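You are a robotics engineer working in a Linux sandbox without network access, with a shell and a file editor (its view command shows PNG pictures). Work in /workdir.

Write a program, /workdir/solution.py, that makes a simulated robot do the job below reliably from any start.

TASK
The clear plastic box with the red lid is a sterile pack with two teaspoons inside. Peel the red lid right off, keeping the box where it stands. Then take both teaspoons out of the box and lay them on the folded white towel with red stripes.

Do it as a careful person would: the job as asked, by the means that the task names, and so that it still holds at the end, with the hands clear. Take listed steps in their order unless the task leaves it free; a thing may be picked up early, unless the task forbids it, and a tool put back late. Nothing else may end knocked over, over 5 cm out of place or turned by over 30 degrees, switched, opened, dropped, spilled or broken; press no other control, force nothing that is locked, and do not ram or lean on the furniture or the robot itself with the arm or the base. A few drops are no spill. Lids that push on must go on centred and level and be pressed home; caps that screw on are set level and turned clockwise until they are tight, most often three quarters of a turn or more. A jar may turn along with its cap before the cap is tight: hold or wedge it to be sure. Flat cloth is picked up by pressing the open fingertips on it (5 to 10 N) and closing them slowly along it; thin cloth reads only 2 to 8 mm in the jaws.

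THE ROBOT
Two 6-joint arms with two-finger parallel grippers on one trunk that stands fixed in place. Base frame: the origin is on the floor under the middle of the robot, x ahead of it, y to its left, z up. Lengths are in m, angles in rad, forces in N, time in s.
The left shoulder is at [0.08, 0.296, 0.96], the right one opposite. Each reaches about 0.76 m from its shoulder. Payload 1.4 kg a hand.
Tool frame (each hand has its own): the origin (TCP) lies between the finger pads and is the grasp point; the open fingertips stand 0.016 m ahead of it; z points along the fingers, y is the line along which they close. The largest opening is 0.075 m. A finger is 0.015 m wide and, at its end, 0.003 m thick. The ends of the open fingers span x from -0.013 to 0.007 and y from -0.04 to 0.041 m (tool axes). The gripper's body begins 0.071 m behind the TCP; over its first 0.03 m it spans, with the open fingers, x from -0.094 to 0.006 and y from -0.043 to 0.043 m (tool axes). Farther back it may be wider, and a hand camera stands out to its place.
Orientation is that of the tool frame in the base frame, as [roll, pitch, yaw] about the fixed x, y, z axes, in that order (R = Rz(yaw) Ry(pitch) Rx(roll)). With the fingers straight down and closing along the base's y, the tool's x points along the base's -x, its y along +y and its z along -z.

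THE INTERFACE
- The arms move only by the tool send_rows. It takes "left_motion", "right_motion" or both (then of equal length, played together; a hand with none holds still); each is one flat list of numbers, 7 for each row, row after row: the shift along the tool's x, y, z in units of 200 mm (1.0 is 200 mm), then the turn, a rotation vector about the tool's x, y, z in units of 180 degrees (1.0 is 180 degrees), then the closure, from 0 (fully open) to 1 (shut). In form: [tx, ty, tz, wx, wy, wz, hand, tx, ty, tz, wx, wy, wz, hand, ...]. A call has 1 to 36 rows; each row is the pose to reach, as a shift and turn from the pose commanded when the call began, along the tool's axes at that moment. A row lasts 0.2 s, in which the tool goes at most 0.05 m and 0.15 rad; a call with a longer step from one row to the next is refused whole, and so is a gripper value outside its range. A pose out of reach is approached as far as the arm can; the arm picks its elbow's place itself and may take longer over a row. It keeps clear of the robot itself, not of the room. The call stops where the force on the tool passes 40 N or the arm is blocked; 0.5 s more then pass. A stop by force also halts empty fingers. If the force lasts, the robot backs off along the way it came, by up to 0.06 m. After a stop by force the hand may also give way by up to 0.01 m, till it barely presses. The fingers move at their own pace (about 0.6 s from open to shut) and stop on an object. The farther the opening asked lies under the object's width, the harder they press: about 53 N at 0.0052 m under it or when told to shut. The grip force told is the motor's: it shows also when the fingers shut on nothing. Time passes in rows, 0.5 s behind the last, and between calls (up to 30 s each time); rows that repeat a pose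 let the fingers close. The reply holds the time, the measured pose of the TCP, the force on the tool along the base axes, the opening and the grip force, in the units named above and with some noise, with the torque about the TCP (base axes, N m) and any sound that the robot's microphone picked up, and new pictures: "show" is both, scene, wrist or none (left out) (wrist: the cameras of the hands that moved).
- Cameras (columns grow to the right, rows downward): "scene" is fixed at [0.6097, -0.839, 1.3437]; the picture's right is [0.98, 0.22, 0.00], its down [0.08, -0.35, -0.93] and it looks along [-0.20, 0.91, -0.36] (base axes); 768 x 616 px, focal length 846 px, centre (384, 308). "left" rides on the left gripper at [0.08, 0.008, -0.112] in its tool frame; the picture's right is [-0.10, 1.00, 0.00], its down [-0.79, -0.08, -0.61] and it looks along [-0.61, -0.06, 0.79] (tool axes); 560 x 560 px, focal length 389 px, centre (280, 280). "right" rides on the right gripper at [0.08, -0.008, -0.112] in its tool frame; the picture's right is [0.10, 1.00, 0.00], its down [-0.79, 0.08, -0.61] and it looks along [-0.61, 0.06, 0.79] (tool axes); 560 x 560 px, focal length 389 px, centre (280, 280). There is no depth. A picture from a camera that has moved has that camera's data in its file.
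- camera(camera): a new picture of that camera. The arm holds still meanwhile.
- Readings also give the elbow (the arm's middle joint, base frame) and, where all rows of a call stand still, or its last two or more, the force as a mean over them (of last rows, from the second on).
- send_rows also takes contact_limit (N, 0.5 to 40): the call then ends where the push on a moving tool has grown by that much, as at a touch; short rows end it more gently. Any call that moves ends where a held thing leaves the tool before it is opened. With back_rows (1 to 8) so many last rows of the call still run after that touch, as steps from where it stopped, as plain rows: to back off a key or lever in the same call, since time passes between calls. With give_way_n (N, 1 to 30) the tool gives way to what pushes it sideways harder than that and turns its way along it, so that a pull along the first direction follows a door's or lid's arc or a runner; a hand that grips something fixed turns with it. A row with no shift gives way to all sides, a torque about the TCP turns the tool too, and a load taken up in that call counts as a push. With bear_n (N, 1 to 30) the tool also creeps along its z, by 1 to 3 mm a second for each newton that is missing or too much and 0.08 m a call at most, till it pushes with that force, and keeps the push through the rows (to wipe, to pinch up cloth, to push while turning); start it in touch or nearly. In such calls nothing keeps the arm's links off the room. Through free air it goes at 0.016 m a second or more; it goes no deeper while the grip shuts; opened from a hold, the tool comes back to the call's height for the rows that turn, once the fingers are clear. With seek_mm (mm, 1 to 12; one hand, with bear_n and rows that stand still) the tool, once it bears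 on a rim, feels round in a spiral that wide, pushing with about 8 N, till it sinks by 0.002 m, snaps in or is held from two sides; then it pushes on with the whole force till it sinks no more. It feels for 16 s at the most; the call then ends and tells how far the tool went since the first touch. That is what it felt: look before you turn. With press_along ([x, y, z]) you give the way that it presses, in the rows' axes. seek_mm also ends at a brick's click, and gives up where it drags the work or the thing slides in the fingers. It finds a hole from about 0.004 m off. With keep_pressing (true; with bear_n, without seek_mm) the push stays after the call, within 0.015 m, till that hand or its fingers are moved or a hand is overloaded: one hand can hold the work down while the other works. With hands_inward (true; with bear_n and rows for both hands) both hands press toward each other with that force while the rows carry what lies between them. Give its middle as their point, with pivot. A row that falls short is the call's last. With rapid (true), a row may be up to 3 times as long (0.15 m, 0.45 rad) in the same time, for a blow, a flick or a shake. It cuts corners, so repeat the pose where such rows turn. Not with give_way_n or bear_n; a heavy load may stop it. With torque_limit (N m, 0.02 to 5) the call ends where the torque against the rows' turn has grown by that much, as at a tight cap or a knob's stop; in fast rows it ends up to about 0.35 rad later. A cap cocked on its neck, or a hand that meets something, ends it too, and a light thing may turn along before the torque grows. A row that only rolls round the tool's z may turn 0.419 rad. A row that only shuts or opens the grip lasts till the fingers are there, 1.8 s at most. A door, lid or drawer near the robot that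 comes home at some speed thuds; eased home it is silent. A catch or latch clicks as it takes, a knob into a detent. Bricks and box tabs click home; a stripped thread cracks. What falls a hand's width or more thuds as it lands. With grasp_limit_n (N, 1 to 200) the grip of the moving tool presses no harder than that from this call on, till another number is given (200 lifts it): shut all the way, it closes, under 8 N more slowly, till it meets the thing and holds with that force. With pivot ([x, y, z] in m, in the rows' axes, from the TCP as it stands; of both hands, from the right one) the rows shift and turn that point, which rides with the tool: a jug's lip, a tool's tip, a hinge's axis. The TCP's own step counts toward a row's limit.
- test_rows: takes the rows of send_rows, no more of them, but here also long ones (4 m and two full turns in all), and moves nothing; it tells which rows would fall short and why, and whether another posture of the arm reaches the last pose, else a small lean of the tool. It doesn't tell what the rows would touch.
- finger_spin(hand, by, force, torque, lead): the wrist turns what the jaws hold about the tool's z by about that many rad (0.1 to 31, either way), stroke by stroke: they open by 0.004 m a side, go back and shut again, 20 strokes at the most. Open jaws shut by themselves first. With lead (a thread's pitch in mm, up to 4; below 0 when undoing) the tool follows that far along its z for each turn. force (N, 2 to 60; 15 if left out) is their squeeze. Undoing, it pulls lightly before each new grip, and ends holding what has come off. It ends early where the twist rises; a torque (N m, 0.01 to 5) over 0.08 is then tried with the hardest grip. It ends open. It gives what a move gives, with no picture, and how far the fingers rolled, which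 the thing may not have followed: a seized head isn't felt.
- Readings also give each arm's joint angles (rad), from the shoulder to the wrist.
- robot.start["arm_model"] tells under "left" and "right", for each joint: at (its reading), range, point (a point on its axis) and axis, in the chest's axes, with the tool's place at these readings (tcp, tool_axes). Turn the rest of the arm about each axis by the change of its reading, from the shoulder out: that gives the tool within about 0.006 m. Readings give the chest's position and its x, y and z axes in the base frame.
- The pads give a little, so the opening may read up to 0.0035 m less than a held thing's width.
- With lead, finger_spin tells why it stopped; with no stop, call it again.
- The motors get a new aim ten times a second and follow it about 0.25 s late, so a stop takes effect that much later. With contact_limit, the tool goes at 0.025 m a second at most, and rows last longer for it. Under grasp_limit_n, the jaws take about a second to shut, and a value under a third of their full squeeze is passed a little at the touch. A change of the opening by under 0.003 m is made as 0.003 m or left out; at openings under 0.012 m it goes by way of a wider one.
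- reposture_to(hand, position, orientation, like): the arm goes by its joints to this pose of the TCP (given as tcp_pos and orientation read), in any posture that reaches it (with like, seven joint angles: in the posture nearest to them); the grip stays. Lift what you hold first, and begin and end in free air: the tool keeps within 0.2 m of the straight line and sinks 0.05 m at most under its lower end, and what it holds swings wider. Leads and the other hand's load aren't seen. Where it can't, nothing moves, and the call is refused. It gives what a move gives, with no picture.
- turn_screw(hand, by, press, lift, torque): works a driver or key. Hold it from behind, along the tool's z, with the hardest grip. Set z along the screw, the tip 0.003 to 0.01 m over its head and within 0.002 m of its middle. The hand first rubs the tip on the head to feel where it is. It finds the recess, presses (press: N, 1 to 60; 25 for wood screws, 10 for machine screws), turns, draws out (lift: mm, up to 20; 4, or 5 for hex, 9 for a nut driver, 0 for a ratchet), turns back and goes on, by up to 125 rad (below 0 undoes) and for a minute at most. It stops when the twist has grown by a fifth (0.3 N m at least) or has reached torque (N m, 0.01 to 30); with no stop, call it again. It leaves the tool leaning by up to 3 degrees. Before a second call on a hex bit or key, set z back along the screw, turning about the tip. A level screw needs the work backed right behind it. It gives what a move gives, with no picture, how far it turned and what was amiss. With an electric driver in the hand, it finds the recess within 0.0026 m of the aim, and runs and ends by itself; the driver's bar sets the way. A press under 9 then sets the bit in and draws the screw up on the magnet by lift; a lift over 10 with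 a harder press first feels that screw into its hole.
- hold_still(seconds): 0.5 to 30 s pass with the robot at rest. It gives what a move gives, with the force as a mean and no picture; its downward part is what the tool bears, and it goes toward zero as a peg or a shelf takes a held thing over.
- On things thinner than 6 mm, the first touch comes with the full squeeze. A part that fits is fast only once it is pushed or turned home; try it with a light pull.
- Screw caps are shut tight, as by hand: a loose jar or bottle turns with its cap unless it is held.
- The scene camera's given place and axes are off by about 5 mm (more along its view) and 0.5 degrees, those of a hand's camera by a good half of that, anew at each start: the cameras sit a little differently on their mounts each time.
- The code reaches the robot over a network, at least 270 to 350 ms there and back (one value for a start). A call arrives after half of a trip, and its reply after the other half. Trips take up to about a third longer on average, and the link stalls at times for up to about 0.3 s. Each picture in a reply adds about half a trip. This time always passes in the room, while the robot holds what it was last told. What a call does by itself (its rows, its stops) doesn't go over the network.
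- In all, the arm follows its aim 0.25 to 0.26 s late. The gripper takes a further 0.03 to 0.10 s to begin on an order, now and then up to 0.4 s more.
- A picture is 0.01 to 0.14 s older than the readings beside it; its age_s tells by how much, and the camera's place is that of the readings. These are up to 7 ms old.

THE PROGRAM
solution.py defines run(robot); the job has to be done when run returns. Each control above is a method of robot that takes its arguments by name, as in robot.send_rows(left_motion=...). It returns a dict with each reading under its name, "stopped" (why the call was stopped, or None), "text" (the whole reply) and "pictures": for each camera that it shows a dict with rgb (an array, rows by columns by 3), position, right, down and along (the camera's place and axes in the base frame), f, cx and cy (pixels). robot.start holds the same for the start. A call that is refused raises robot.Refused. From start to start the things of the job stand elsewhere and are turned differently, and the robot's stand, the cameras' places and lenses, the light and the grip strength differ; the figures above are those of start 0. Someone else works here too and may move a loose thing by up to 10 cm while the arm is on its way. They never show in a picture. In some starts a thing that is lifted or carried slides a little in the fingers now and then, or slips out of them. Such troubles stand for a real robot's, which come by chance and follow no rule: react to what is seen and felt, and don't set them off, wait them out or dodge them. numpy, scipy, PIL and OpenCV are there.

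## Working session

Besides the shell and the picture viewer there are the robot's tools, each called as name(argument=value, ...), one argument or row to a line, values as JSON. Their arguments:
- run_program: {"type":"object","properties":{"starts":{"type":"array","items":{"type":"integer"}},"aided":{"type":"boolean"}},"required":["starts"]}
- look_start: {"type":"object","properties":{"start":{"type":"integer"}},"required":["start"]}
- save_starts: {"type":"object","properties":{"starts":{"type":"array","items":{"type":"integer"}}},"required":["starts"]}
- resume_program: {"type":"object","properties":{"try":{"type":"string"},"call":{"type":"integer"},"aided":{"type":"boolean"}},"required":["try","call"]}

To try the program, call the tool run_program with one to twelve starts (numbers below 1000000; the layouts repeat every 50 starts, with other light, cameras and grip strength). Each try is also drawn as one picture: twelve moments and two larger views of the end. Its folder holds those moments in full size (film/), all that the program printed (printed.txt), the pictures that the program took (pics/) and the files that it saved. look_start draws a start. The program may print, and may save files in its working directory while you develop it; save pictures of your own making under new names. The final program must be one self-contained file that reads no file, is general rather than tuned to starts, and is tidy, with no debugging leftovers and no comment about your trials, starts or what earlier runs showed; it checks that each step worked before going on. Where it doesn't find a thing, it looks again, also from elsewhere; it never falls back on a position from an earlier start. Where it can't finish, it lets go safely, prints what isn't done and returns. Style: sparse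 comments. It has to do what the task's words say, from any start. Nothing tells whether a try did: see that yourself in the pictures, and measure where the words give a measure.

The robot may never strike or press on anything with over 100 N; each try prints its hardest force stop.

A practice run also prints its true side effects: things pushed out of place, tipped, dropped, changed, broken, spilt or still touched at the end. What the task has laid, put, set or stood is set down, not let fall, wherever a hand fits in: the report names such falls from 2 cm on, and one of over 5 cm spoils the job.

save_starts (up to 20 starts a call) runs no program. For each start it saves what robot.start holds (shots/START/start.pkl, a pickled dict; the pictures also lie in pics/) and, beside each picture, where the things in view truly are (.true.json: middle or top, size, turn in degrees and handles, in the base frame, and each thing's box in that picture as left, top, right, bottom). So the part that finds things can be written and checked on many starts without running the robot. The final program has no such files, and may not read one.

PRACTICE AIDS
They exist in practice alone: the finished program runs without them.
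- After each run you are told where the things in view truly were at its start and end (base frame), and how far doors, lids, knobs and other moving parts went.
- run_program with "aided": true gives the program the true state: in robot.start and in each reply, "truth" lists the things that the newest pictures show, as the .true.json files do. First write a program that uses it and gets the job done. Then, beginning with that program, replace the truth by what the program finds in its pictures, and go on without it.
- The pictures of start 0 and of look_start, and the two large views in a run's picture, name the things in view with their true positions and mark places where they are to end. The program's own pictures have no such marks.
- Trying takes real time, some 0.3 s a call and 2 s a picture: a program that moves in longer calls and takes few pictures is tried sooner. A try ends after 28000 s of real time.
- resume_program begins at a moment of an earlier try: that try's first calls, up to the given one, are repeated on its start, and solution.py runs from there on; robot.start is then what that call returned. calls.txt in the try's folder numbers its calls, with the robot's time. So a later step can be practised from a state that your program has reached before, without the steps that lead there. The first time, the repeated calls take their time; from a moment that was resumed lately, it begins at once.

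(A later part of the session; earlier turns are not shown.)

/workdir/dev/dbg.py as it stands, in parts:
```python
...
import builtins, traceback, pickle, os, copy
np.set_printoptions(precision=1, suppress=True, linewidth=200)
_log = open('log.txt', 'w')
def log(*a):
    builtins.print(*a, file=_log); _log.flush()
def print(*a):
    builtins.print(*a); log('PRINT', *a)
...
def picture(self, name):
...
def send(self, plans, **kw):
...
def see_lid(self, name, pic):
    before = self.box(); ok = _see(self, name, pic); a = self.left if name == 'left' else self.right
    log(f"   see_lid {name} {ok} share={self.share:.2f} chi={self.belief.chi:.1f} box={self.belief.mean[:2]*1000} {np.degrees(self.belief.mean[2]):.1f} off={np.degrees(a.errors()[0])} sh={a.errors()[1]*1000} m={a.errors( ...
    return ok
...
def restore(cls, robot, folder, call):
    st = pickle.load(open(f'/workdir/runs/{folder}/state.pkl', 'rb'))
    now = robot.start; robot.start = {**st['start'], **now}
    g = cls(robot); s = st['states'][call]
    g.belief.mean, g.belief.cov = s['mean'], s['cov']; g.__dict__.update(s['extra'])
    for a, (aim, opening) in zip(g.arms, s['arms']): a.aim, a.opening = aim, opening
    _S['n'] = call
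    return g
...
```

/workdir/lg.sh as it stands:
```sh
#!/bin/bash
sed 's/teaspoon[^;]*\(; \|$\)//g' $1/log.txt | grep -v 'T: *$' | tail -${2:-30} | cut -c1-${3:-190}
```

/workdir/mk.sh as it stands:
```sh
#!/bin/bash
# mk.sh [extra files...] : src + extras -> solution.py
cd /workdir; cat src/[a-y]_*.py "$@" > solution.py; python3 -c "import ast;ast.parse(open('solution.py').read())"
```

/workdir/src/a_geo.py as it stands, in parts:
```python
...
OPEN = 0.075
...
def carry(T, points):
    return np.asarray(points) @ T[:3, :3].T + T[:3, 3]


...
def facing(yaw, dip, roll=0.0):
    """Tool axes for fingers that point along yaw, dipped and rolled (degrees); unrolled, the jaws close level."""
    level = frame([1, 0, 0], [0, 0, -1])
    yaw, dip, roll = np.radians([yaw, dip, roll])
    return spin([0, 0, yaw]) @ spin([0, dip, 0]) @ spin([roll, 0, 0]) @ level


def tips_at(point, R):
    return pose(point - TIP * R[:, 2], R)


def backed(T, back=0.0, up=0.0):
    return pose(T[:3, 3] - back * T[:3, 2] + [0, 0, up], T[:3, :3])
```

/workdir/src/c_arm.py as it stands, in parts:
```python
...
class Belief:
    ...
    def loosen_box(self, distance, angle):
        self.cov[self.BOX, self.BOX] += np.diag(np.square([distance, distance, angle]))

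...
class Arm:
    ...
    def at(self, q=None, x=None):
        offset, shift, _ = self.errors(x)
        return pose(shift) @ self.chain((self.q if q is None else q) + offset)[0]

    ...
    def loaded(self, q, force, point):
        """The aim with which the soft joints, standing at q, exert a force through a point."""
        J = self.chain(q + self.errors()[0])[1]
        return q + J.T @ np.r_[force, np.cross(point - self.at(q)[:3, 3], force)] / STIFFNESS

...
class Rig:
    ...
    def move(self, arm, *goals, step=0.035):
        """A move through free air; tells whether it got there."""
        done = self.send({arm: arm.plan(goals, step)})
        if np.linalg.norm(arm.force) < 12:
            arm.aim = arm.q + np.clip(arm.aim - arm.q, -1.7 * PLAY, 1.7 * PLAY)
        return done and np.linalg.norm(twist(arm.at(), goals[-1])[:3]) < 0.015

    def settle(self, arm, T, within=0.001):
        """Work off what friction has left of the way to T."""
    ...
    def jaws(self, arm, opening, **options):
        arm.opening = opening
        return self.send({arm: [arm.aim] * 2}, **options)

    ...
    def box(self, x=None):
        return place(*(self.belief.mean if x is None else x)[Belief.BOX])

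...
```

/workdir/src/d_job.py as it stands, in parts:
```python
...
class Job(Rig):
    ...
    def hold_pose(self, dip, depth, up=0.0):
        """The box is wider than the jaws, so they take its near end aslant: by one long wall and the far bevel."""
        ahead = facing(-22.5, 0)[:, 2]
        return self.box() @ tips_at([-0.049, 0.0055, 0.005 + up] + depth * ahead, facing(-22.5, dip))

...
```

run_program(
  starts=[0,1,2,4,5,6,7,8,10,11,12,13],
  aided=true,
)

```text
start 0: the program ran to its end; ended at 0 s after 0 calls; force stops 0; side effects: none; picture: runs/025_start0/film.png
truly, at the start (base frame, m): food box middle [0.5, 0.08, 0.93], turned 0.0 degrees; teaspoon middle [0.5, 0.092, 0.912], turned 1.0 degrees; folded tea towel middle [0.527, -0.12, 0.908], turned 149.0 degrees; teaspoon middle [0.5, 0.068, 0.911], turned 1.0 degrees; lid middle [0.5, 0.08, 0.959], turned 0.0 degrees; cutlery drawer middle [0.573, 0.356, 0.726], slid to 0.0 (shut 0.0, open 0.42); mug middle [0.67, 0.265, 0.947], turned -150.0 degrees; mug middle [0.68, 0.14, 0.947], turned 160.0 degrees; crockery cupboard door middle [0.377, -0.232, 0.475], turned to 0.0 degrees (shut 0.0, open 100.0)
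truly, at the end (base frame, m): food box middle [0.5, 0.08, 0.93], turned 0.0 degrees; teaspoon middle [0.5, 0.092, 0.912], turned 1.0 degrees; folded tea towel middle [0.527, -0.12, 0.908], turned 149.0 degrees; teaspoon middle [0.5, 0.068, 0.911], turned 1.0 degrees; lid middle [0.5, 0.08, 0.959], turned 0.0 degrees; cutlery drawer middle [0.573, 0.356, 0.726], slid to 0.0 (shut 0.0, open 0.42); mug middle [0.67, 0.265, 0.947], turned -150.0 degrees; mug middle [0.68, 0.14, 0.947], turned 160.0 degrees; crockery cupboard door middle [0.377, -0.232, 0.475], turned to 0.0 degrees (shut 0.0, open 100.0)
truly, parts that move: cutlery drawer slides from 0 (shut) to 420 (open) mm: 0 at the start, 0 to 0 on the way, 0 at the end; crockery cupboard door turns from 0 (shut) to 100 (open) degrees: 0 at the start, 0 to 0 on the way, 0 at the end
olution.py", line 562, in survey
    self.send({arm: arm.plan([backed(arm.at(), up=0.14), pose((0.35, y + side, z), facing(0, 68))])
                    ~~~~~~~~^^^^^^^^^^^^^^^^^^^^^^^^^^^^^^^^^^^^^^^^^^^^^^^^^^^^^^^^^^^^^^^^^^^^^^^
  File "solution.py", line 402, in plan
    raise Trouble(f'a pose is out of reach of the {self.name} arm')
<run_path>.Trouble: a pose is out of reach of the left arm

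start 1: the program ran to its end; ended at 143 s after 90 calls; force stops 0; side effects: food box was pushed out of place; picture: runs/025_start1/film.png
truly, at the start (base frame, m): food box middle [0.55, 0.13, 0.93], turned 0.0 degrees; teaspoon middle [0.55, 0.142, 0.912], turned 1.0 degrees; folded tea towel middle [0.49, -0.191, 0.908], turned -176.0 degrees; teaspoon middle [0.55, 0.118, 0.911], turned 1.0 degrees; lid middle [0.55, 0.13, 0.959], turned 0.0 degrees; cutlery drawer middle [0.623, 0.406, 0.726], slid to 0.0 (shut 0.0, open 0.42); crockery cupboard door middle [0.427, -0.182, 0.475], turned to 0.0 degrees (shut 0.0, open 100.0)
truly, at the end (base frame, m): food box middle [0.693, -0.063, 0.93], turned -102.0 degrees; teaspoon middle [0.705, -0.066, 0.911], turned -101.0 degrees; folded tea towel middle [0.49, -0.191, 0.908], turned -176.0 degrees; teaspoon middle [0.681, -0.061, 0.911], turned -100.0 degrees; lid middle [0.693, -0.063, 0.959], turned -102.0 degrees; dish cloth middle [0.835, -0.035, 0.906], its own corners [[0.742, -0.178, 0.903], [0.748, -0.178, 0.909], [0.78, 0.122, 0.909], [0.777, 0.121, 0.903]], 52% lying open; tea towel middle [0.835, -0.343, 0.903], its own corners [[0.666, -0.232, 0.901], [0.668, -0.237, 0.903], [0.675, -0.236, 0.904], [0.679, -0.236, 0.906]], 26% lying open; mug middle [0.73, 0.19, 0.947], turned 160.0 degrees
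truly, parts that move: cutlery drawer slides from 0 (shut) to 420 (open) mm: 0 at the start, 0 to 0 on the way, 0 at the end; crockery cupboard door turns from 0 (shut) to 100 (open) degrees: 0 at the start, 0 to 0 on the way, 0 at the end; kettle switch turns from 0 (shut) to 14 (open) degrees: 0 at the start, 0 to 0 on the way, 0 at the end
dip 4 width 0.0604 0.058 pull 3

start 2: the program ran to its end; ended at 145 s after 98 calls; force stops 0; side effects: food box was pushed out of place; picture: runs/025_start2/film.png
truly, at the start (base frame, m): food box middle [0.5, 0.13, 0.93], turned 0.0 degrees; teaspoon middle [0.5, 0.142, 0.912], turned 1.0 degrees; folded tea towel middle [0.465, -0.166, 0.908], turned 66.0 degrees; teaspoon middle [0.5, 0.118, 0.911], turned 1.0 degrees; cutlery drawer middle [0.573, 0.406, 0.726], slid to 0.0 (shut 0.0, open 0.42); lid middle [0.5, 0.13, 0.959], turned 0.0 degrees; mug middle [0.68, 0.19, 0.947], turned 160.0 degrees
truly, at the end (base frame, m): food box middle [0.639, -0.053, 0.93], turned -91.0 degrees; teaspoon middle [0.65, -0.054, 0.911], turned -89.0 degrees; folded tea towel middle [0.462, -0.17, 0.908], turned 67.0 degrees; teaspoon middle [0.626, -0.053, 0.911], turned -90.0 degrees; lid middle [0.639, -0.053, 0.959], turned -91.0 degrees; dish cloth middle [0.785, -0.035, 0.906], its own corners [[0.692, -0.178, 0.903], [0.698, -0.178, 0.909], [0.73, 0.122, 0.909], [0.727, 0.121, 0.903]], 52% lying open; mug middle [0.68, 0.19, 0.947], turned 160.0 degrees; tea towel middle [0.785, -0.343, 0.903], its own corners [[0.616, -0.232, 0.901], [0.618, -0.237, 0.903], [0.625, -0.236, 0.904], [0.629, -0.236, 0.906]], 26% lying open
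truly, parts that move: cutlery drawer slides from 0 (shut) to 420 (open) mm: 0 at the start, 0 to 0 on the way, 0 at the end; kettle switch turns from 0 (shut) to 14 (open) degrees: 0 at the start, 0 to 0 on the way, 0 at the end
dip 4 width 0.0566 0.0597 pull 11

start 4: the program ran to its end; ended at 150 s after 98 calls; force stops 0; side effects: food box was pushed out of place; picture: runs/025_start4/film.png
truly, at the start (base frame, m): food box middle [0.55, 0.13, 0.93], turned 0.0 degrees; teaspoon middle [0.55, 0.142, 0.912], turned 1.0 degrees; folded tea towel middle [0.514, -0.089, 0.908], turned 107.0 degrees; teaspoon middle [0.55, 0.118, 0.911], turned 1.0 degrees; lid middle [0.55, 0.13, 0.959], turned 0.0 degrees; cutlery drawer middle [0.623, 0.406, 0.726], slid to 0.0 (shut 0.0, open 0.42); turner middle [0.67, 0.233, 0.718], turned 0.0 degrees; cutlery tray middle [0.64, 0.49, 0.733], turned -90.0 degrees; wooden spoon middle [0.67, 0.295, 0.716], turned 0.0 degrees; mug middle [0.72, 0.315, 0.947], turned -150.0 degrees; spoon middle [0.607, 0.524, 0.721], turned 0.0 degrees; crockery cupboard door middle [0.427, -0.182, 0.475], turned to 0.0 degrees (shut 0.0, open 100.0)
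truly, at the end (base frame, m): food box middle [0.593, -0.288, 0.93], turned -81.0 degrees; teaspoon middle [0.605, -0.286, 0.911], turned -81.0 degrees; folded tea towel middle [0.515, -0.091, 0.908], turned 106.0 degrees; teaspoon middle [0.58, -0.289, 0.911], turned -80.0 degrees; lid middle [0.593, -0.288, 0.959], turned -81.0 degrees; mug middle [0.73, 0.19, 0.947], turned 160.0 degrees; dish cloth middle [0.835, -0.035, 0.906], its own corners [[0.742, -0.178, 0.903], [0.748, -0.178, 0.909], [0.78, 0.122, 0.909], [0.777, 0.121, 0.903]], 52% lying open
truly, parts that move: cutlery drawer slides from 0 (shut) to 420 (open) mm: 0 at the start, 0 to 0 on the way, 0 at the end; crockery cupboard door turns from 0 (shut) to 100 (open) degrees: 0 at the start, 0 to 0 on the way, 0 at the end
dip 4 width 0.0574 0.0574 pull 11

start 5: the program ran to its end; ended at 141 s after 93 calls; force stops 0; side effects: none; picture: runs/025_start5/film.png
truly, at the start (base frame, m): food box middle [0.5, 0.13, 0.93], turned 0.0 degrees; teaspoon middle [0.5, 0.142, 0.912], turned 1.0 degrees; folded tea towel middle [0.435, -0.205, 0.908], turned -4.0 degrees; teaspoon middle [0.5, 0.118, 0.911], turned 1.0 degrees; cutlery drawer middle [0.573, 0.406, 0.726], slid to 0.0 (shut 0.0, open 0.42); lid middle [0.5, 0.13, 0.959], turned 0.0 degrees; mug middle [0.68, 0.19, 0.947], turned 160.0 degrees
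truly, at the end (base frame, m): food box middle [0.51, 0.131, 0.93], turned 4.0 degrees; teaspoon middle [0.434, -0.23, 0.924], turned -29.0 degrees; folded tea towel middle [0.437, -0.207, 0.908], turned -4.0 degrees; teaspoon middle [0.511, 0.124, 0.911], turned 6.0 degrees; lid middle [0.622, -0.064, 0.918], turned -89.0 degrees; dish cloth middle [0.785, -0.035, 0.906], its own corners [[0.692, -0.178, 0.903], [0.698, -0.178, 0.909], [0.73, 0.122, 0.909], [0.727, 0.121, 0.903]], 52% lying open; tea towel middle [0.785, -0.343, 0.903], its own corners [[0.616, -0.232, 0.901], [0.618, -0.237, 0.903], [0.625, -0.236, 0.904], [0.629, -0.236, 0.906]], 26% lying open
truly, parts that move: cutlery drawer slides from 0 (shut) to 420 (open) mm: 0 at the start, 0 to 0 on the way, 0 at the end; kettle switch turns from 0 (shut) to 14 (open) degrees: 0 at the start, 0 to 0 on the way, 0 at the end
dip 5 width 0.0673 0.0589 pull 6

start 6: the program ran to its end; ended at 155 s after 101 calls; force stops 0; side effects: food box was pushed out of place; picture: runs/025_start6/film.png
truly, at the start (base frame, m): food box middle [0.55, 0.13, 0.93], turned 0.0 degrees; teaspoon middle [0.55, 0.142, 0.912], turned 1.0 degrees; folded tea towel middle [0.468, -0.109, 0.908], turned 111.0 degrees; teaspoon middle [0.55, 0.118, 0.911], turned 1.0 degrees; lid middle [0.55, 0.13, 0.959], turned 0.0 degrees; cutlery drawer middle [0.623, 0.406, 0.726], slid to 0.0 (shut 0.0, open 0.42); turner middle [0.67, 0.233, 0.718], turned 0.0 degrees; cutlery tray middle [0.64, 0.49, 0.733], turned -90.0 degrees; wooden spoon middle [0.67, 0.295, 0.716], turned 0.0 degrees; mug middle [0.72, 0.315, 0.947], turned -150.0 degrees; crockery cupboard door middle [0.427, -0.182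, 0.475], turned to 0.0 degrees (shut 0.0, open 100.0)
truly, at the end (base frame, m): food box middle [0.687, -0.049, 0.93], turned -90.0 degrees; teaspoon middle [0.698, -0.049, 0.911], turned -88.0 degrees; folded tea towel middle [0.468, -0.11, 0.908], turned 111.0 degrees; teaspoon middle [0.674, -0.049, 0.911], turned -89.0 degrees; lid middle [0.687, -0.049, 0.959], turned -90.0 degrees; mug middle [0.73, 0.19, 0.947], turned 160.0 degrees; dish cloth middle [0.835, -0.035, 0.906], its own corners [[0.742, -0.178, 0.903], [0.748, -0.178, 0.909], [0.78, 0.122, 0.909], [0.777, 0.121, 0.903]], 52% lying open
truly, parts that move: cutlery drawer slides from 0 (shut) to 420 (open) mm: 0 at the start, 0 to 0 on the way, 0 at the end; crockery cupboard door turns from 0 (shut) to 100 (open) degrees: 0 at the start, 0 to 0 on the way, 0 at the end; kettle switch turns from 0 (shut) to 14 (open) degrees: 0 at the start, 0 to 0 on the way, 0 at the end
dip 4 width 0.058 0.058 pull 11

start 7: the program ran to its end; ended at 0 s after 0 calls; force stops 0; side effects: none; picture: runs/025_start7/film.png
truly, at the start (base frame, m): food box middle [0.5, 0.08, 0.93], turned 0.0 degrees; teaspoon middle [0.5, 0.092, 0.912], turned 1.0 degrees; folded tea towel middle [0.444, -0.088, 0.908], turned 82.0 degrees; teaspoon middle [0.5, 0.068, 0.911], turned 1.0 degrees; lid middle [0.5, 0.08, 0.959], turned 0.0 degrees; cutlery drawer middle [0.573, 0.356, 0.726], slid to 0.0 (shut 0.0, open 0.42); mug middle [0.68, 0.14, 0.947], turned 160.0 degrees; crockery cupboard door middle [0.377, -0.232, 0.475], turned to 0.0 degrees (shut 0.0, open 100.0)
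truly, at the end (base frame, m): food box middle [0.5, 0.08, 0.93], turned 0.0 degrees; teaspoon middle [0.5, 0.092, 0.912], turned 1.0 degrees; folded tea towel middle [0.444, -0.088, 0.908], turned 82.0 degrees; teaspoon middle [0.5, 0.068, 0.911], turned 1.0 degrees; lid middle [0.5, 0.08, 0.959], turned 0.0 degrees; cutlery drawer middle [0.573, 0.356, 0.726], slid to 0.0 (shut 0.0, open 0.42); mug middle [0.68, 0.14, 0.947], turned 160.0 degrees; crockery cupboard door middle [0.377, -0.232, 0.475], turned to 0.0 degrees (shut 0.0, open 100.0)
truly, parts that move: cutlery drawer slides from 0 (shut) to 420 (open) mm: 0 at the start, 0 to 0 on the way, 0 at the end; crockery cupboard door turns from 0 (shut) to 100 (open) degrees: 0 at the start, 0 to 0 on the way, 0 at the end
olution.py", line 562, in survey
    self.send({arm: arm.plan([backed(arm.at(), up=0.14), pose((0.35, y + side, z), facing(0, 68))])
                    ~~~~~~~~^^^^^^^^^^^^^^^^^^^^^^^^^^^^^^^^^^^^^^^^^^^^^^^^^^^^^^^^^^^^^^^^^^^^^^^
  File "solution.py", line 402, in plan
    raise Trouble(f'a pose is out of reach of the {self.name} arm')
<run_path>.Trouble: a pose is out of reach of the left arm

start 8: the program ran to its end; ended at 0 s after 0 calls; force stops 0; side effects: none; picture: runs/025_start8/film.png
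truly, at the start (base frame, m): food box middle [0.5, 0.13, 0.93], turned 0.0 degrees; teaspoon middle [0.5, 0.142, 0.912], turned 1.0 degrees; folded tea towel middle [0.454, -0.058, 0.908], turned -78.0 degrees; teaspoon middle [0.5, 0.118, 0.911], turned 1.0 degrees; lid middle [0.5, 0.13, 0.959], turned 0.0 degrees; cutlery drawer middle [0.573, 0.406, 0.726], slid to 0.0 (shut 0.0, open 0.42)
truly, at the end (base frame, m): food box middle [0.5, 0.13, 0.93], turned 0.0 degrees; teaspoon middle [0.5, 0.142, 0.912], turned 1.0 degrees; folded tea towel middle [0.454, -0.058, 0.908], turned -78.0 degrees; teaspoon middle [0.5, 0.118, 0.911], turned 1.0 degrees; lid middle [0.5, 0.13, 0.959], turned 0.0 degrees; cutlery drawer middle [0.573, 0.406, 0.726], slid to 0.0 (shut 0.0, open 0.42)
truly, parts that move: cutlery drawer slides from 0 (shut) to 420 (open) mm: 0 at the start, 0 to 0 on the way, 0 at the end
olution.py", line 562, in survey
    self.send({arm: arm.plan([backed(arm.at(), up=0.14), pose((0.35, y + side, z), facing(0, 68))])
                    ~~~~~~~~^^^^^^^^^^^^^^^^^^^^^^^^^^^^^^^^^^^^^^^^^^^^^^^^^^^^^^^^^^^^^^^^^^^^^^^
  File "solution.py", line 402, in plan
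    raise Trouble(f'a pose is out of reach of the {self.name} arm')
<run_path>.Trouble: a pose is out of reach of the left arm

start 10: the program ran to its end; ended at 152 s after 98 calls; force stops 0; side effects: food box was pushed out of place; picture: runs/025_start10/film.png
truly, at the start (base frame, m): food box middle [0.55, 0.13, 0.93], turned 0.0 degrees; teaspoon middle [0.55, 0.142, 0.912], turned 1.0 degrees; folded tea towel middle [0.597, -0.061, 0.908], turned -2.0 degrees; teaspoon middle [0.55, 0.118, 0.911], turned 1.0 degrees; lid middle [0.55, 0.13, 0.959], turned 0.0 degrees; cutlery drawer middle [0.623, 0.406, 0.726], slid to 0.0 (shut 0.0, open 0.42); cutlery tray middle [0.64, 0.49, 0.733], turned -90.0 degrees; mug middle [0.72, 0.315, 0.947], turned -150.0 degrees; crockery cupboard door middle [0.427, -0.182, 0.475], turned to 0.0 degrees (shut 0.0, open 100.0)
truly, at the end (base frame, m): food box middle [0.593, -0.27, 0.93], turned -95.0 degrees; teaspoon middle [0.606, -0.271, 0.911], turned -94.0 degrees; folded tea towel middle [0.597, -0.061, 0.908], turned -2.0 degrees; teaspoon middle [0.581, -0.269, 0.911], turned -93.0 degrees; lid middle [0.593, -0.27, 0.959], turned -95.0 degrees; mug middle [0.73, 0.19, 0.947], turned 160.0 degrees; dish cloth middle [0.835, -0.035, 0.906], its own corners [[0.742, -0.178, 0.903], [0.748, -0.178, 0.909], [0.78, 0.122, 0.909], [0.777, 0.121, 0.903]], 52% lying open; mug middle [0.72, 0.315, 0.947], turned -150.0 degrees; tea towel middle [0.835, -0.343, 0.903], its own corners [[0.666, -0.232, 0.901], [0.668, -0.237, 0.903], [0.675, -0.236, 0.904], [0.679, -0.236, 0.906]], 26% lying open
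truly, parts that move: cutlery drawer slides from 0 (shut) to 420 (open) mm: 0 at the start, 0 to 0 on the way, 0 at the end; crockery cupboard door turns from 0 (shut) to 100 (open) degrees: 0 at the start, 0 to 0 on the way, 0 at the end; kettle switch turns from 0 (shut) to 14 (open) degrees: 0 at the start, 0 to 0 on the way, 0 at the end
dip 4 width 0.0568 0.0598 pull 11

start 11: the program ran to its end; ended at 156 s after 98 calls; force stops 0; side effects: food box was pushed out of place; picture: runs/025_start11/film.png
truly, at the start (base frame, m): food box middle [0.5, 0.18, 0.93], turned 0.0 degrees; teaspoon middle [0.5, 0.192, 0.912], turned 1.0 degrees; folded tea towel middle [0.48, -0.174, 0.908], turned 65.0 degrees; teaspoon middle [0.5, 0.168, 0.911], turned 1.0 degrees; lid middle [0.5, 0.18, 0.959], turned 0.0 degrees; cutlery drawer middle [0.573, 0.456, 0.726], slid to 0.0 (shut 0.0, open 0.42); mug middle [0.67, 0.365, 0.947], turned -150.0 degrees; mug middle [0.68, 0.24, 0.947], turned 160.0 degrees
truly, at the end (base frame, m): food box middle [0.625, -0.021, 0.93], turned -92.0 degrees; teaspoon middle [0.638, -0.022, 0.911], turned -92.0 degrees; folded tea towel middle [0.486, -0.181, 0.908], turned 65.0 degrees; teaspoon middle [0.613, -0.021, 0.911], turned -91.0 degrees; lid middle [0.625, -0.021, 0.959], turned -92.0 degrees; dish cloth middle [0.785, 0.015, 0.906], its own corners [[0.692, -0.128, 0.903], [0.698, -0.128, 0.909], [0.73, 0.172, 0.909], [0.727, 0.171, 0.903]], 52% lying open; tea towel middle [0.785, -0.293, 0.903], its own corners [[0.616, -0.182, 0.901], [0.618, -0.187, 0.903], [0.625, -0.186, 0.904], [0.629, -0.186, 0.906]], 26% lying open
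truly, parts that move: cutlery drawer slides from 0 (shut) to 420 (open) mm: 0 at the start, 0 to 0 on the way, 0 at the end
dip 5 width 0.0611 0.0594 pull 11

start 12: the program ran to its end; ended at 147 s after 99 calls; force stops 0; side effects: food box was pushed out of place; picture: runs/025_start12/film.png
truly, at the start (base frame, m): food box middle [0.55, 0.13, 0.93], turned 0.0 degrees; teaspoon middle [0.55, 0.142, 0.912], turned 1.0 degrees; folded tea towel middle [0.518, -0.156, 0.908], turned 175.0 degrees; teaspoon middle [0.55, 0.118, 0.911], turned 1.0 degrees; lid middle [0.55, 0.13, 0.959], turned 0.0 degrees; cutlery drawer middle [0.623, 0.406, 0.726], slid to 0.0 (shut 0.0, open 0.42); mug middle [0.72, 0.315, 0.947], turned -150.0 degrees; crockery cupboard door middle [0.427, -0.182, 0.475], turned to 0.0 degrees (shut 0.0, open 100.0)
truly, at the end (base frame, m): food box middle [0.608, -0.367, 0.93], turned -93.0 degrees; teaspoon middle [0.62, -0.368, 0.911], turned -92.0 degrees; folded tea towel middle [0.52, -0.158, 0.908], turned 175.0 degrees; teaspoon middle [0.596, -0.366, 0.911], turned -91.0 degrees; lid middle [0.608, -0.367, 0.959], turned -93.0 degrees; dish cloth middle [0.835, -0.035, 0.906], its own corners [[0.742, -0.178, 0.903], [0.748, -0.178, 0.909], [0.78, 0.122, 0.909], [0.777, 0.121, 0.903]], 52% lying open; mug middle [0.73, 0.19, 0.947], turned 160.0 degrees
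truly, parts that move: cutlery drawer slides from 0 (shut) to 420 (open) mm: 0 at the start, 0 to 0 on the way, 0 at the end; crockery cupboard door turns from 0 (shut) to 100 (open) degrees: 0 at the start, 0 to 0 on the way, 0 at the end
dip 4 width 0.0592 0.0596 pull 11

start 13: the program ran to its end; ended at 142 s after 94 calls; force stops 0; side effects: teaspoon was dropped, not set down; teaspoon was let fall 7 cm into its place; picture: runs/025_start13/film.png
truly, at the start (base frame, m): food box middle [0.55, 0.13, 0.93], turned 0.0 degrees; teaspoon middle [0.55, 0.142, 0.912], turned 1.0 degrees; folded tea towel middle [0.569, -0.049, 0.908], turned 10.0 degrees; teaspoon middle [0.55, 0.118, 0.911], turned 1.0 degrees; lid middle [0.55, 0.13, 0.959], turned 0.0 degrees; cutlery drawer middle [0.623, 0.406, 0.726], slid to 0.0 (shut 0.0, open 0.42); mug middle [0.72, 0.315, 0.947], turned -150.0 degrees; crockery cupboard door middle [0.427, -0.182, 0.475], turned to 0.0 degrees (shut 0.0, open 100.0)
truly, at the end (base frame, m): food box middle [0.55, 0.13, 0.93], turned -1.0 degrees; teaspoon middle [0.581, -0.028, 0.924], turned -34.0 degrees; folded tea towel middle [0.574, -0.051, 0.908], turned 10.0 degrees; teaspoon middle [0.489, 0.055, 0.907], turned 18.0 degrees; lid middle [0.562, -0.247, 0.918], turned -26.0 degrees; mug middle [0.73, 0.19, 0.947], turned 160.0 degrees; dish cloth middle [0.835, -0.035, 0.906], its own corners [[0.742, -0.178, 0.903], [0.748, -0.178, 0.909], [0.78, 0.122, 0.909], [0.777, 0.121, 0.903]], 52% lying open; mug middle [0.72, 0.315, 0.947], turned -150.0 degrees
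truly, parts that move: cutlery drawer slides from 0 (shut) to 420 (open) mm: 0 at the start, 0 to 0 on the way, 0 at the end; crockery cupboard door turns from 0 (shut) to 100 (open) degrees: 0 at the start, 0 to 0 on the way, 0 at the end; kettle switch turns from 0 (shut) to 14 (open) degrees: 0 at the start, 0 to 0 on the way, 0 at the end
dip 4 width 0.0685 0.0679 pull 5
```

```bash
cd /workdir && for r in 1 2 4 10; do echo "== $r"; grep "see_lid left" runs/025_start$r/log.txt | tail -1 | cut -c1-170; ./lg.sh runs/025_start$r 400 200 | sed -n '/hold_box\/move/,/pinch_lid/p' | sed 's/hold_box\///; s/; lid.*//; s/T: lid.*//; s/towel[^;]*//' | grep -v '^ *\(T: \)\?$' | cut -c1-150 | tail -n +3; done
```

```text
== 1
   see_lid left True share=0.88 chi=4.2 box=[553.4 131.2] 0.3 off=[ 0.1 -0.   0.1  2.1  1.7 -0.6] sh=[ 9.  -3.9 -1.1] m=[-0.6  0.2 -0.7]
#20 [30.9] move L tip=[-57.4   9.2   6.4] dip=4 lead=[ 1.4 -1.5  0.3] F=[ 1.2  0.7 -1.6] w=75.0 g=0 
#21 [32.8] move L tip=[-47.9   6.    6.6] dip=4 lead=[ 0.5 -1.5 -4. ] F=[-2.9  1.7  2.1] w=75.0 g=0 
      T: box [0.552, 0.13, 0.93] y0 t0
#22 [34.5] jaws L tip=[-47.8   5.8   6.7] dip=4 lead=[ 0.7 -1.5 -2.9] F=[-2.6  0.4  1.4] w=68.0 g=11 
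      T: box [0.553, 0.132, 0.93] y-1 t0
#23 [35.8] jaws L tip=[-47.9   5.9   6. ] dip=4 lead=[ 0.8 -1.5 -2.3] F=[-2.8  1.1  1.5] w=60.4 g=12 
      T: box [0.561, 0.129, 0.931] y1 t1
      T: ; 
   see_lid right True share=0.88 chi=4.7 box=[565.8 133.3] 1.8 off=[-0.2  0.1  0.  -3.7 -1.1 -2.9] sh=[-10.8  -0.9   2. ] m=[-3.1  1.3  0. ]
#25 [37.7] pinch_lid/move R tip=[-51.5 -71.7  69.3] dip=15 lead=[ 2.1  3.  -4.3] F=[-5.4 -2.2 -1.4] w=45.0 g=0 
== 2
   see_lid left True share=0.93 chi=3.8 box=[497.1 130.3] 0.5 off=[-0.  -0.1 -0.1  0.8  0.6 -2.7] sh=[-3.8 -4.5 -0.5] m=[ 2.5 -2.2 -1.5]
#20 [29.0] move L tip=[-56.5   8.5   7.7] dip=3 lead=[ 1.2  1.  -0.5] F=[-2.6  0.6  2. ] w=75.0 g=0 
#21 [30.6] move L tip=[-47.    3.9   7.8] dip=3 lead=[-0.4  0.6 -4.9] F=[-2.6  1.   3.1] w=75.0 g=0 
#22 [32.0] jaws L tip=[-46.7   3.4   7.8] dip=3 lead=[ 0.3  0.8 -0.8] F=[-2.6  1.6  0.6] w=70.9 g=8 
      T: box [0.501, 0.13, 0.93] y0 t0
#23 [33.2] jaws L tip=[-46.6   2.8   7.8] dip=3 lead=[0. 0. 0.] F=[-1.   0.6 -0.8] w=56.6 g=0 stopped in row 2 (left hand): the held thing left the to
      T: box [0.518, 0.123, 0.93] y1 t0
   see_lid right True share=0.90 chi=0.1 box=[515.2 123.6] 1.7 off=[-0.1  0.1  0.   2.2  0.3 -0.1] sh=[ 6.5  1.1 -1. ] m=[2.9 1.1 2. ]
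#25 [34.9] pinch_lid/move R tip=[-49.2 -71.6  70.1] dip=15 lead=[-0.3  2.6 -4.9] F=[-4.9 -2.6  1.6] w=45.0 g=0 
== 4
   see_lid left True share=0.88 chi=1.6 box=[550.7 130.9] 0.4 off=[-0.  -0.  -0.1  0.2 -0.  -4.2] sh=[-1.2 -2.9 -0.1] m=[ 1.4 -3.6  5. ]
#20 [29.5] move L tip=[-57.2   8.9   7.5] dip=4 lead=[ 1.2 -1.3 -0.7] F=[-1.8  1.3  4.3] w=75.0 g=0 
#21 [31.3] move L tip=[-48.    3.3   8.4] dip=4 lead=[-0.6 -1.5 -5.8] F=[-2.   2.   3.4] w=75.0 g=0 
#22 [32.8] jaws L tip=[-48.    2.1   7.8] dip=4 lead=[-0.6 -0.3 -5.2] F=[-1.4  0.8  1.9] w=70.7 g=9 
#23 [33.9] jaws L tip=[-48.2   2.2   7.2] dip=4 lead=[0. 0. 0.] F=[-2.   0.6  1.6] w=57.4 g=0 stopped in row 2 (left hand): the held thing left the to
      T: box [0.571, 0.122, 0.93] y1 t0
   see_lid right True share=0.94 chi=0.2 box=[572.5 124.5] 1.3 off=[-0.1  0.1 -0.  -2.4 -0.3  2. ] sh=[-10.   -3.6   3.2] m=[-1.2  0.8  5.6]
#25 [35.8] pinch_lid/move R tip=[-50.9 -71.4  70.1] dip=15 lead=[-0.6  2.5 -4.6] F=[-6.9 -2.8 -0.4] w=45.0 g=0 
== 10
   see_lid left True share=0.92 chi=3.1 box=[547.1 134.6] 0.4 off=[ 0.1 -0.   0.1  1.3  0.6 -0.1] sh=[ 0.2  2.5 -0.3] m=[-1.6 -2.  -0.5]
#20 [30.1] move L tip=[-56.7   7.4   5.9] dip=4 lead=[-0.3 -2.   0.9] F=[-1.9  2.5  4.2] w=75.0 g=0 
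#21 [31.7] move L tip=[-47.    4.4   7.5] dip=3 lead=[-0.5  0.1 -5. ] F=[-2.9  0.3  1.6] w=75.0 g=0 
#22 [33.9] jaws L tip=[-46.9   4.    6.1] dip=4 lead=[-0.6  0.5 -3.6] F=[-2.9  1.8  3.6] w=69.8 g=10 
      T: box [0.551, 0.131, 0.93] y0 t0
#23 [35.0] jaws L tip=[-46.9   4.2   5.8] dip=4 lead=[0. 0. 0.] F=[-1.9  1.1  1.1] w=56.8 g=0 stopped in row 2 (left hand): the held thing left the to
      T: box [0.569, 0.125, 0.93] y3 t0
   see_lid right True share=0.86 chi=0.4 box=[567.9 132.5] 3.0 off=[ 0.1  0.1 -0.1 -0.2  0.3  0.5] sh=[-5.1  1.6  1.6] m=[ 3.   0.8 -0.2]
#25 [37.1] pinch_lid/move R tip=[-51.3 -70.6  69.4] dip=15 lead=[-0.2  1.7 -3.8] F=[-5.2 -2.5  0.8] w=45.0 g=0 
```

```bash
cd /workdir && cat > dev/x6.py <<'E'


def hp(job, yaw, dip, depth, up=0.0, roll=0.0):
    ahead = facing(yaw, 0)[:, 2]
    side = facing(yaw, 0)[:, 1]
    c = np.array([-0.049, 0.0055, 0.005 + up]) + np.array([-0.034, -0.014, 0]) * np.radians(yaw + 22.5) * 0.0
    return job.box() @ tips_at(c + depth * ahead, facing(yaw, dip, roll))

def trial(job, yaw, up=0.0, dip=4, depth=0.0, roll=0.0, ramp=(15, 20, 25, 30, 40, 60)):
    left = job.left
    job.move(left, hp(job, yaw, dip + 1, depth - 0.015, up + 0.002, roll), step=0.006)
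    job.move(left, hp(job, yaw, dip, depth, up, roll), step=0.003)
    job.jaws(left, 0.06, grasp_limit_n=8)
    ws = [left.width]; T = np.linalg.inv(job.box()) @ left.at()
    for f in ramp:
        job.jaws(left, ws[0] - 0.0065, grasp_limit_n=f); ws.append(left.width)
        if left.width < ws[0] - 0.003: break
    builtins.print(f'yaw {yaw} (is {np.degrees(np.arctan2(T[1,2], T[0,2])):.1f}) up {up} dip {dip} roll {roll}:', np.array(ws) * 1000, job.reply['left_grasp_force'])
    job.jaws(left, OPEN, grasp_limit_n=200)
    job.move(left, hp(job, yaw, dip + 2, depth - 0.015, up + 0.003, roll), step=0.006)
    job.belief.loosen_box(0.005, 0.03)
    job.see_lid('right', job.picture('right'))

def run(robot):
    job = restore(Job, robot, '025_start2', 19); left, right = job.arms
    trial(job, -22.5); trial(job, -19.5); trial(job, -25.5); trial(job, -22.5, up=0.012); trial(job, -22.5, dip=10, depth=-0.003)
E
grep -n "^#1[89]\|^#20" runs/025_start2/log.txt | cut -c1-120; ./mk.sh dev/x6.py dev/dbg.py
```

```text
20:#18 [25.4] hold_box/move L tip=[-91.8  23.8  44.7] dip=10 lead=[-0.3  0.2 -4.9] F=[-0.6 -1.1  2.4] w=75.0 g=0 
21:#19 [27.0] hold_box/move L tip=[-81.2  17.2  11.8] dip=8 lead=[-3.5  0.5 -3.4] F=[-0.5  0.4  2.7] w=75.0 g=0 
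22:#20 [29.0] hold_box/move L tip=[-56.5   8.5   7.7] dip=3 lead=[ 1.2  1.  -0.5] F=[-2.6  0.6  2. ] w=75.0 g=0 
```

resume_program(
  try="025_start2",
  call=19,
  aided=true,
)

```text
start 2: the program ran to its end; ended at 79 s after 36 calls; force stops 0; side effects: none; picture: runs/026_start2/film.png
truly, at the start (base frame, m): food box middle [0.5, 0.13, 0.93], turned 0.0 degrees; teaspoon middle [0.5, 0.142, 0.912], turned 1.0 degrees; folded tea towel middle [0.465, -0.166, 0.908], turned 66.0 degrees; teaspoon middle [0.5, 0.118, 0.911], turned 1.0 degrees; cutlery drawer middle [0.573, 0.406, 0.726], slid to 0.0 (shut 0.0, open 0.42); lid middle [0.5, 0.13, 0.959], turned 0.0 degrees; mug middle [0.68, 0.19, 0.947], turned 160.0 degrees
truly, at the end (base frame, m): food box middle [0.534, 0.121, 0.93], turned 10.0 degrees; teaspoon middle [0.531, 0.133, 0.911], turned 11.0 degrees; folded tea towel middle [0.465, -0.166, 0.908], turned 66.0 degrees; teaspoon middle [0.536, 0.108, 0.911], turned 11.0 degrees; lid middle [0.534, 0.121, 0.959], turned 10.0 degrees; mug middle [0.68, 0.19, 0.947], turned 160.0 degrees; mug middle [0.67, 0.315, 0.947], turned -150.0 degrees; cutlery drawer middle [0.573, 0.406, 0.726], slid to 0.0 (shut 0.0, open 0.42); dish cloth middle [0.785, -0.035, 0.906], its own corners [[0.692, -0.178, 0.903], [0.698, -0.178, 0.909], [0.73, 0.122, 0.909], [0.727, 0.121, 0.903]], 52% lying open; side plate middle [0.72, 0.485, 0.91], turned -90.0 degrees
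truly, parts that move: cutlery drawer slides from 0 (shut) to 420 (open) mm: 0 at the start, 0 to 0 on the way, 0 at the end
yaw -22.5 (is -22.3) up 0.0 dip 4 roll 0.0: [70.5 64.1] 2.5
yaw -19.5 (is -19.8) up 0.0 dip 4 roll 0.0: [70.3 69.6 63.7] 4.4
yaw -25.5 (is -25.1) up 0.0 dip 4 roll 0.0: [60.9 53.7] 0.0
yaw -22.5 (is -23.2) up 0.012 dip 4 roll 0.0: [60.9 54.9] 0.1
yaw -22.5 (is -22.9) up 0.0 dip 10 roll 0.0: [60.1 52.8] 0.0
```

```bash
cd /workdir && ./lg.sh runs/026_start2 400 220 | sed 's/; lid.*//; s/T: lid.*//; s/towel[^;]*//; s/off=.*//' | grep -v '^ *\(T: \)\?$' | cut -c1-140 | head -60
```

```text
#20 [28.8] trial/move L tip=[-60.8   9.8   8.1] dip=5 lead=[1.1 2.  0.1] F=[-1.8  0.2  2. ] w=75.0 g=0 
      T: box [0.5, 0.13, 0.93] y0 t0; 
#21 [30.8] trial/move L tip=[-46.3   5.1   8.6] dip=3 lead=[ 0.7  1.8 -2.4] F=[-2.   0.4  2. ] w=75.0 g=0 
      T: box [0.501, 0.13, 0.93] y0 t0
#22 [32.2] trial/jaws L tip=[-46.3   5.1   8.5] dip=3 lead=[ 0.7  1.8 -2.3] F=[-1.9 -0.5  2.9] w=70.5 g=7 
      T: box [0.502, 0.131, 0.93] y0 t0
#23 [33.7] trial/jaws L tip=[-46.2   5.3   7.9] dip=3 lead=[0. 0. 0.] F=[-0.7  0.3  1.6] w=64.1 g=2 stopped in row 2 (left hand): the held t
      T: box [0.51, 0.129, 0.93] y1 t0
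#24 [34.9] trial/jaws L tip=[-46.2   5.1   8. ] dip=3 lead=[-0.   0.1 -0.1] F=[-0.7 -0.5  0. ] w=75.0 g=0 
#25 [36.5] trial/move L tip=[-63.8   9.9   8. ] dip=6 lead=[-2.7  0.1 -1.1] F=[ 0.8 -0.5 -1.6] w=75.0 g=0 
   see_lid right True share=0.85 chi=5.5 box=[507.5 129. ] 1.9 
#27 [38.4] trial/move L tip=[-62.7   9.5   8.4] dip=5 lead=[ 1.7 -0.8 -0.3] F=[-1.6  0.8  2.8] w=75.0 g=0 
#28 [40.4] trial/move L tip=[-49.3   4.1   7.4] dip=4 lead=[ 3.   1.  -1.5] F=[-6.   2.1  7.5] w=75.0 g=0 
#29 [41.8] trial/jaws L tip=[-49.3   3.9   7.4] dip=4 lead=[ 2.8  0.7 -1.4] F=[-6.   1.1  7.5] w=70.3 g=7 
      T: box [0.51, 0.129, 0.93] y2 t0
#30 [43.0] trial/jaws L tip=[-49.4   3.7   7.4] dip=4 lead=[ 2.9  0.9 -1.4] F=[-6.1  1.3  5.9] w=69.6 g=12 
#31 [44.7] trial/jaws L tip=[-50.    2.7   7.9] dip=3 lead=[0. 0. 0.] F=[-0.8  0.5  1. ] w=63.7 g=4 stopped in row 2 (left hand): the held t
      T: box [0.517, 0.127, 0.931] y4 t1
#32 [46.1] trial/jaws L tip=[-49.7   3.2   8. ] dip=3 lead=[-0.2 -0.4 -0.1] F=[-1.4 -0.5  0. ] w=74.7 g=0 
      T: box [0.517, 0.127, 0.93] y4 t0
#33 [47.7] trial/move L tip=[-64.1  10.8   7.9] dip=6 lead=[-1.8  0.4 -0.9] F=[ 1.3  0.1 -2.9] w=74.7 g=0 
   see_lid right True share=0.91 chi=4.9 box=[515.3 127.5] 4.3 
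#35 [49.6] trial/move L tip=[-62.2  12.3   7.8] dip=5 lead=[ 2.5 -0.7  0.3] F=[-1.9  0.2  3.7] w=74.7 g=0 
#36 [51.8] trial/move L tip=[-58.5  10.1   6.6] dip=4 lead=[12.4 -4.6 -0.7] F=[-20.1   7.4  14. ] w=74.7 g=0 
#37 [53.5] trial/jaws L tip=[-58.2  10.4   6.7] dip=4 lead=[12.2 -4.9 -0.8] F=[-20.3   5.9  12.5] w=60.9 g=5 
      T: box [0.518, 0.128, 0.93] y3 t0
#38 [55.6] trial/jaws L tip=[-58.5  11.3   7.7] dip=4 lead=[0. 0. 0.] F=[-0.5 -0.6  0.5] w=53.7 g=0 stopped in row 2 (left hand): the held t
      T: box [0.523, 0.127, 0.93] y5 t0
#39 [57.0] trial/jaws L tip=[-58.8  10.9   7.8] dip=4 lead=[0.2 0.4 0. ] F=[-1.8  0.8  1.6] w=74.7 g=0 
#40 [58.2] trial/move L tip=[-62.1  11.6   8.1] dip=6 lead=[-1.7  1.6  0.1] F=[ 0.9 -2.1 -3.1] w=74.7 g=0 
   see_lid right True share=0.94 chi=1.9 box=[521.4 126.8] 5.5 
#42 [60.3] trial/move L tip=[-62.   10.1  17.6] dip=5 lead=[ 0.9 -0.8  6.3] F=[ 0.3  1.2 -4.3] w=74.7 g=0 
#43 [62.3] trial/move L tip=[-61.2   7.1  11. ] dip=5 lead=[15.  -1.1  6.5] F=[-20.6   5.8  11.3] w=74.7 g=0 
#44 [64.0] trial/jaws L tip=[-61.1   7.3  10.8] dip=6 lead=[14.9 -1.2  6.7] F=[-20.8   5.3  10. ] w=60.9 g=5 
      T: box [0.523, 0.125, 0.93] y7 t0
#45 [65.6] trial/jaws L tip=[-62.3   6.7  10.3] dip=6 lead=[0. 0. 0.] F=[-0.3 -0.5 -0.3] w=54.9 g=0 stopped in row 2 (left hand): the held t
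      T: box [0.529, 0.123, 0.93] y8 t0; 
#46 [67.0] trial/jaws L tip=[-62.7   6.9   9.5] dip=6 lead=[ 0.4 -0.2  0.7] F=[-1.4  0.6 -1.2] w=74.9 g=0 
#47 [68.4] trial/move L tip=[-60.9  12.8  20.5] dip=6 lead=[-1.9  1.2  0.4] F=[ 1.6 -1.4 -3.5] w=74.9 g=0 
   see_lid right True share=0.91 chi=5.1 box=[527.4 122.4] 8.3 
#49 [70.5] trial/move L tip=[-63.5  12.5   8.3] dip=11 lead=[-0.2 -2.3  4. ] F=[ 0.   1.6 -1.9] w=74.9 g=0 
#50 [72.5] trial/move L tip=[-61.8  11.9   6.9] dip=10 lead=[13.6 -4.4 -1.1] F=[-28.   10.4  19.9] w=74.8 g=0 
#51 [74.2] trial/jaws L tip=[-62.4  10.9   6.9] dip=10 lead=[14.  -3.3 -1.1] F=[-26.2  10.2  17.4] w=60.1 g=0 
#52 [76.0] trial/jaws L tip=[-63.7  10.2   8. ] dip=10 lead=[0. 0. 0.] F=[-1.3  0.1  0.6] w=52.8 g=0 stopped in row 2 (left hand): the held 
      T: box [0.534, 0.121, 0.93] y10 t0
#53 [77.4] trial/jaws L tip=[-63.5  10.4   8.2] dip=10 lead=[-0.1 -0.2 -0.2] F=[-2.4  0.5  2.8] w=74.8 g=0 
#54 [78.6] trial/move L tip=[-65.   11.2   8.1] dip=12 lead=[ 1.  -0.8  5.3] F=[ 0.7 -0.5 -2.5] w=74.8 g=0 
   see_lid right True share=0.93 chi=2.3 box=[532.2 120. ] 10.0 
```

```bash
cd /workdir && cat > dev/x7.py <<'E'


def pinch(self, x, yaw, y=-0.0425):
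    right = self.right
    self.see_lid('right', self.picture('right'))
    grip = tips_at([x, y, 0.058], facing(yaw, 15, 90))
    right.opening = 0.045
    self.move(right, self.box() @ backed(grip, 0.03, 0.002))
    self.see_lid('right', self.picture('right'))
    self.move(right, self.box() @ grip, step=0.006)
    self.settle(right, self.box() @ grip, 0.002)
    self.jaws(right, 0.0)

def run(robot):
    job = restore(Job, robot, '025_start2', 19); left, right = job.arms
    job.move(left, job.hold_pose(job.dip, -0.01, 0.001), step=0.006)
    job.move(left, job.hold_pose(job.dip, -0.002), step=0.003)
    job.jaws(left, 0.06, grasp_limit_n=6)
    pinch(job, 0.02, 85)
    point = carry(job.box(), [-0.052, -0.005, 0.008]); q = right.q
    way = job.box()[:3, :3] @ np.array([-0.92, 0.38, 0.25])
    for n in range(2, 13):
        ok = job.send({right: list(np.linspace(right.aim, right.loaded(q, way * n, point), 3)[1:])})
        log('   n', n, right.aim - right.q, job.reply['right_moment'], 'L', left.width, left.force)
        job.picture('right')
        if job.popped or not ok: break
    builtins.print('n', n, job.popped, left.width, right.width)
E
sed -i 's/precision=1,/precision=2,/' dev/dbg.py; ./mk.sh dev/x7.py dev/dbg.py
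```

```text
(no output)
```

resume_program(
  try="025_start2",
  call=19,
  aided=true,
)

```text
start 2: the program ran to its end; ended at 62 s after 34 calls; force stops 0; side effects: food box is still touched; food box/cap is still touched; picture: runs/027_start2/film.png
truly, at the start (base frame, m): food box middle [0.5, 0.13, 0.93], turned 0.0 degrees; teaspoon middle [0.5, 0.142, 0.912], turned 1.0 degrees; folded tea towel middle [0.465, -0.166, 0.908], turned 66.0 degrees; teaspoon middle [0.5, 0.118, 0.911], turned 1.0 degrees; cutlery drawer middle [0.573, 0.406, 0.726], slid to 0.0 (shut 0.0, open 0.42); lid middle [0.5, 0.13, 0.959], turned 0.0 degrees; mug middle [0.68, 0.19, 0.947], turned 160.0 degrees
truly, at the end (base frame, m): food box middle [0.496, 0.129, 0.936], turned -5.0 degrees; teaspoon middle [0.497, 0.139, 0.916], turned -4.0 degrees; folded tea towel middle [0.465, -0.166, 0.908], turned 66.0 degrees; teaspoon middle [0.495, 0.114, 0.919], turned -4.0 degrees; lid middle [0.495, 0.133, 0.965], turned -5.0 degrees; mug middle [0.68, 0.19, 0.947], turned 160.0 degrees; dish cloth middle [0.785, -0.035, 0.906], its own corners [[0.692, -0.178, 0.903], [0.698, -0.178, 0.909], [0.73, 0.122, 0.909], [0.727, 0.121, 0.903]], 52% lying open; mug middle [0.67, 0.315, 0.947], turned -150.0 degrees; side plate middle [0.72, 0.485, 0.91], turned -90.0 degrees
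truly, parts that move: cutlery drawer slides from 0 (shut) to 420 (open) mm: 0 at the start, 0 to 0 on the way, 0 at the end
n 12 False 0.0717 0.0158
```

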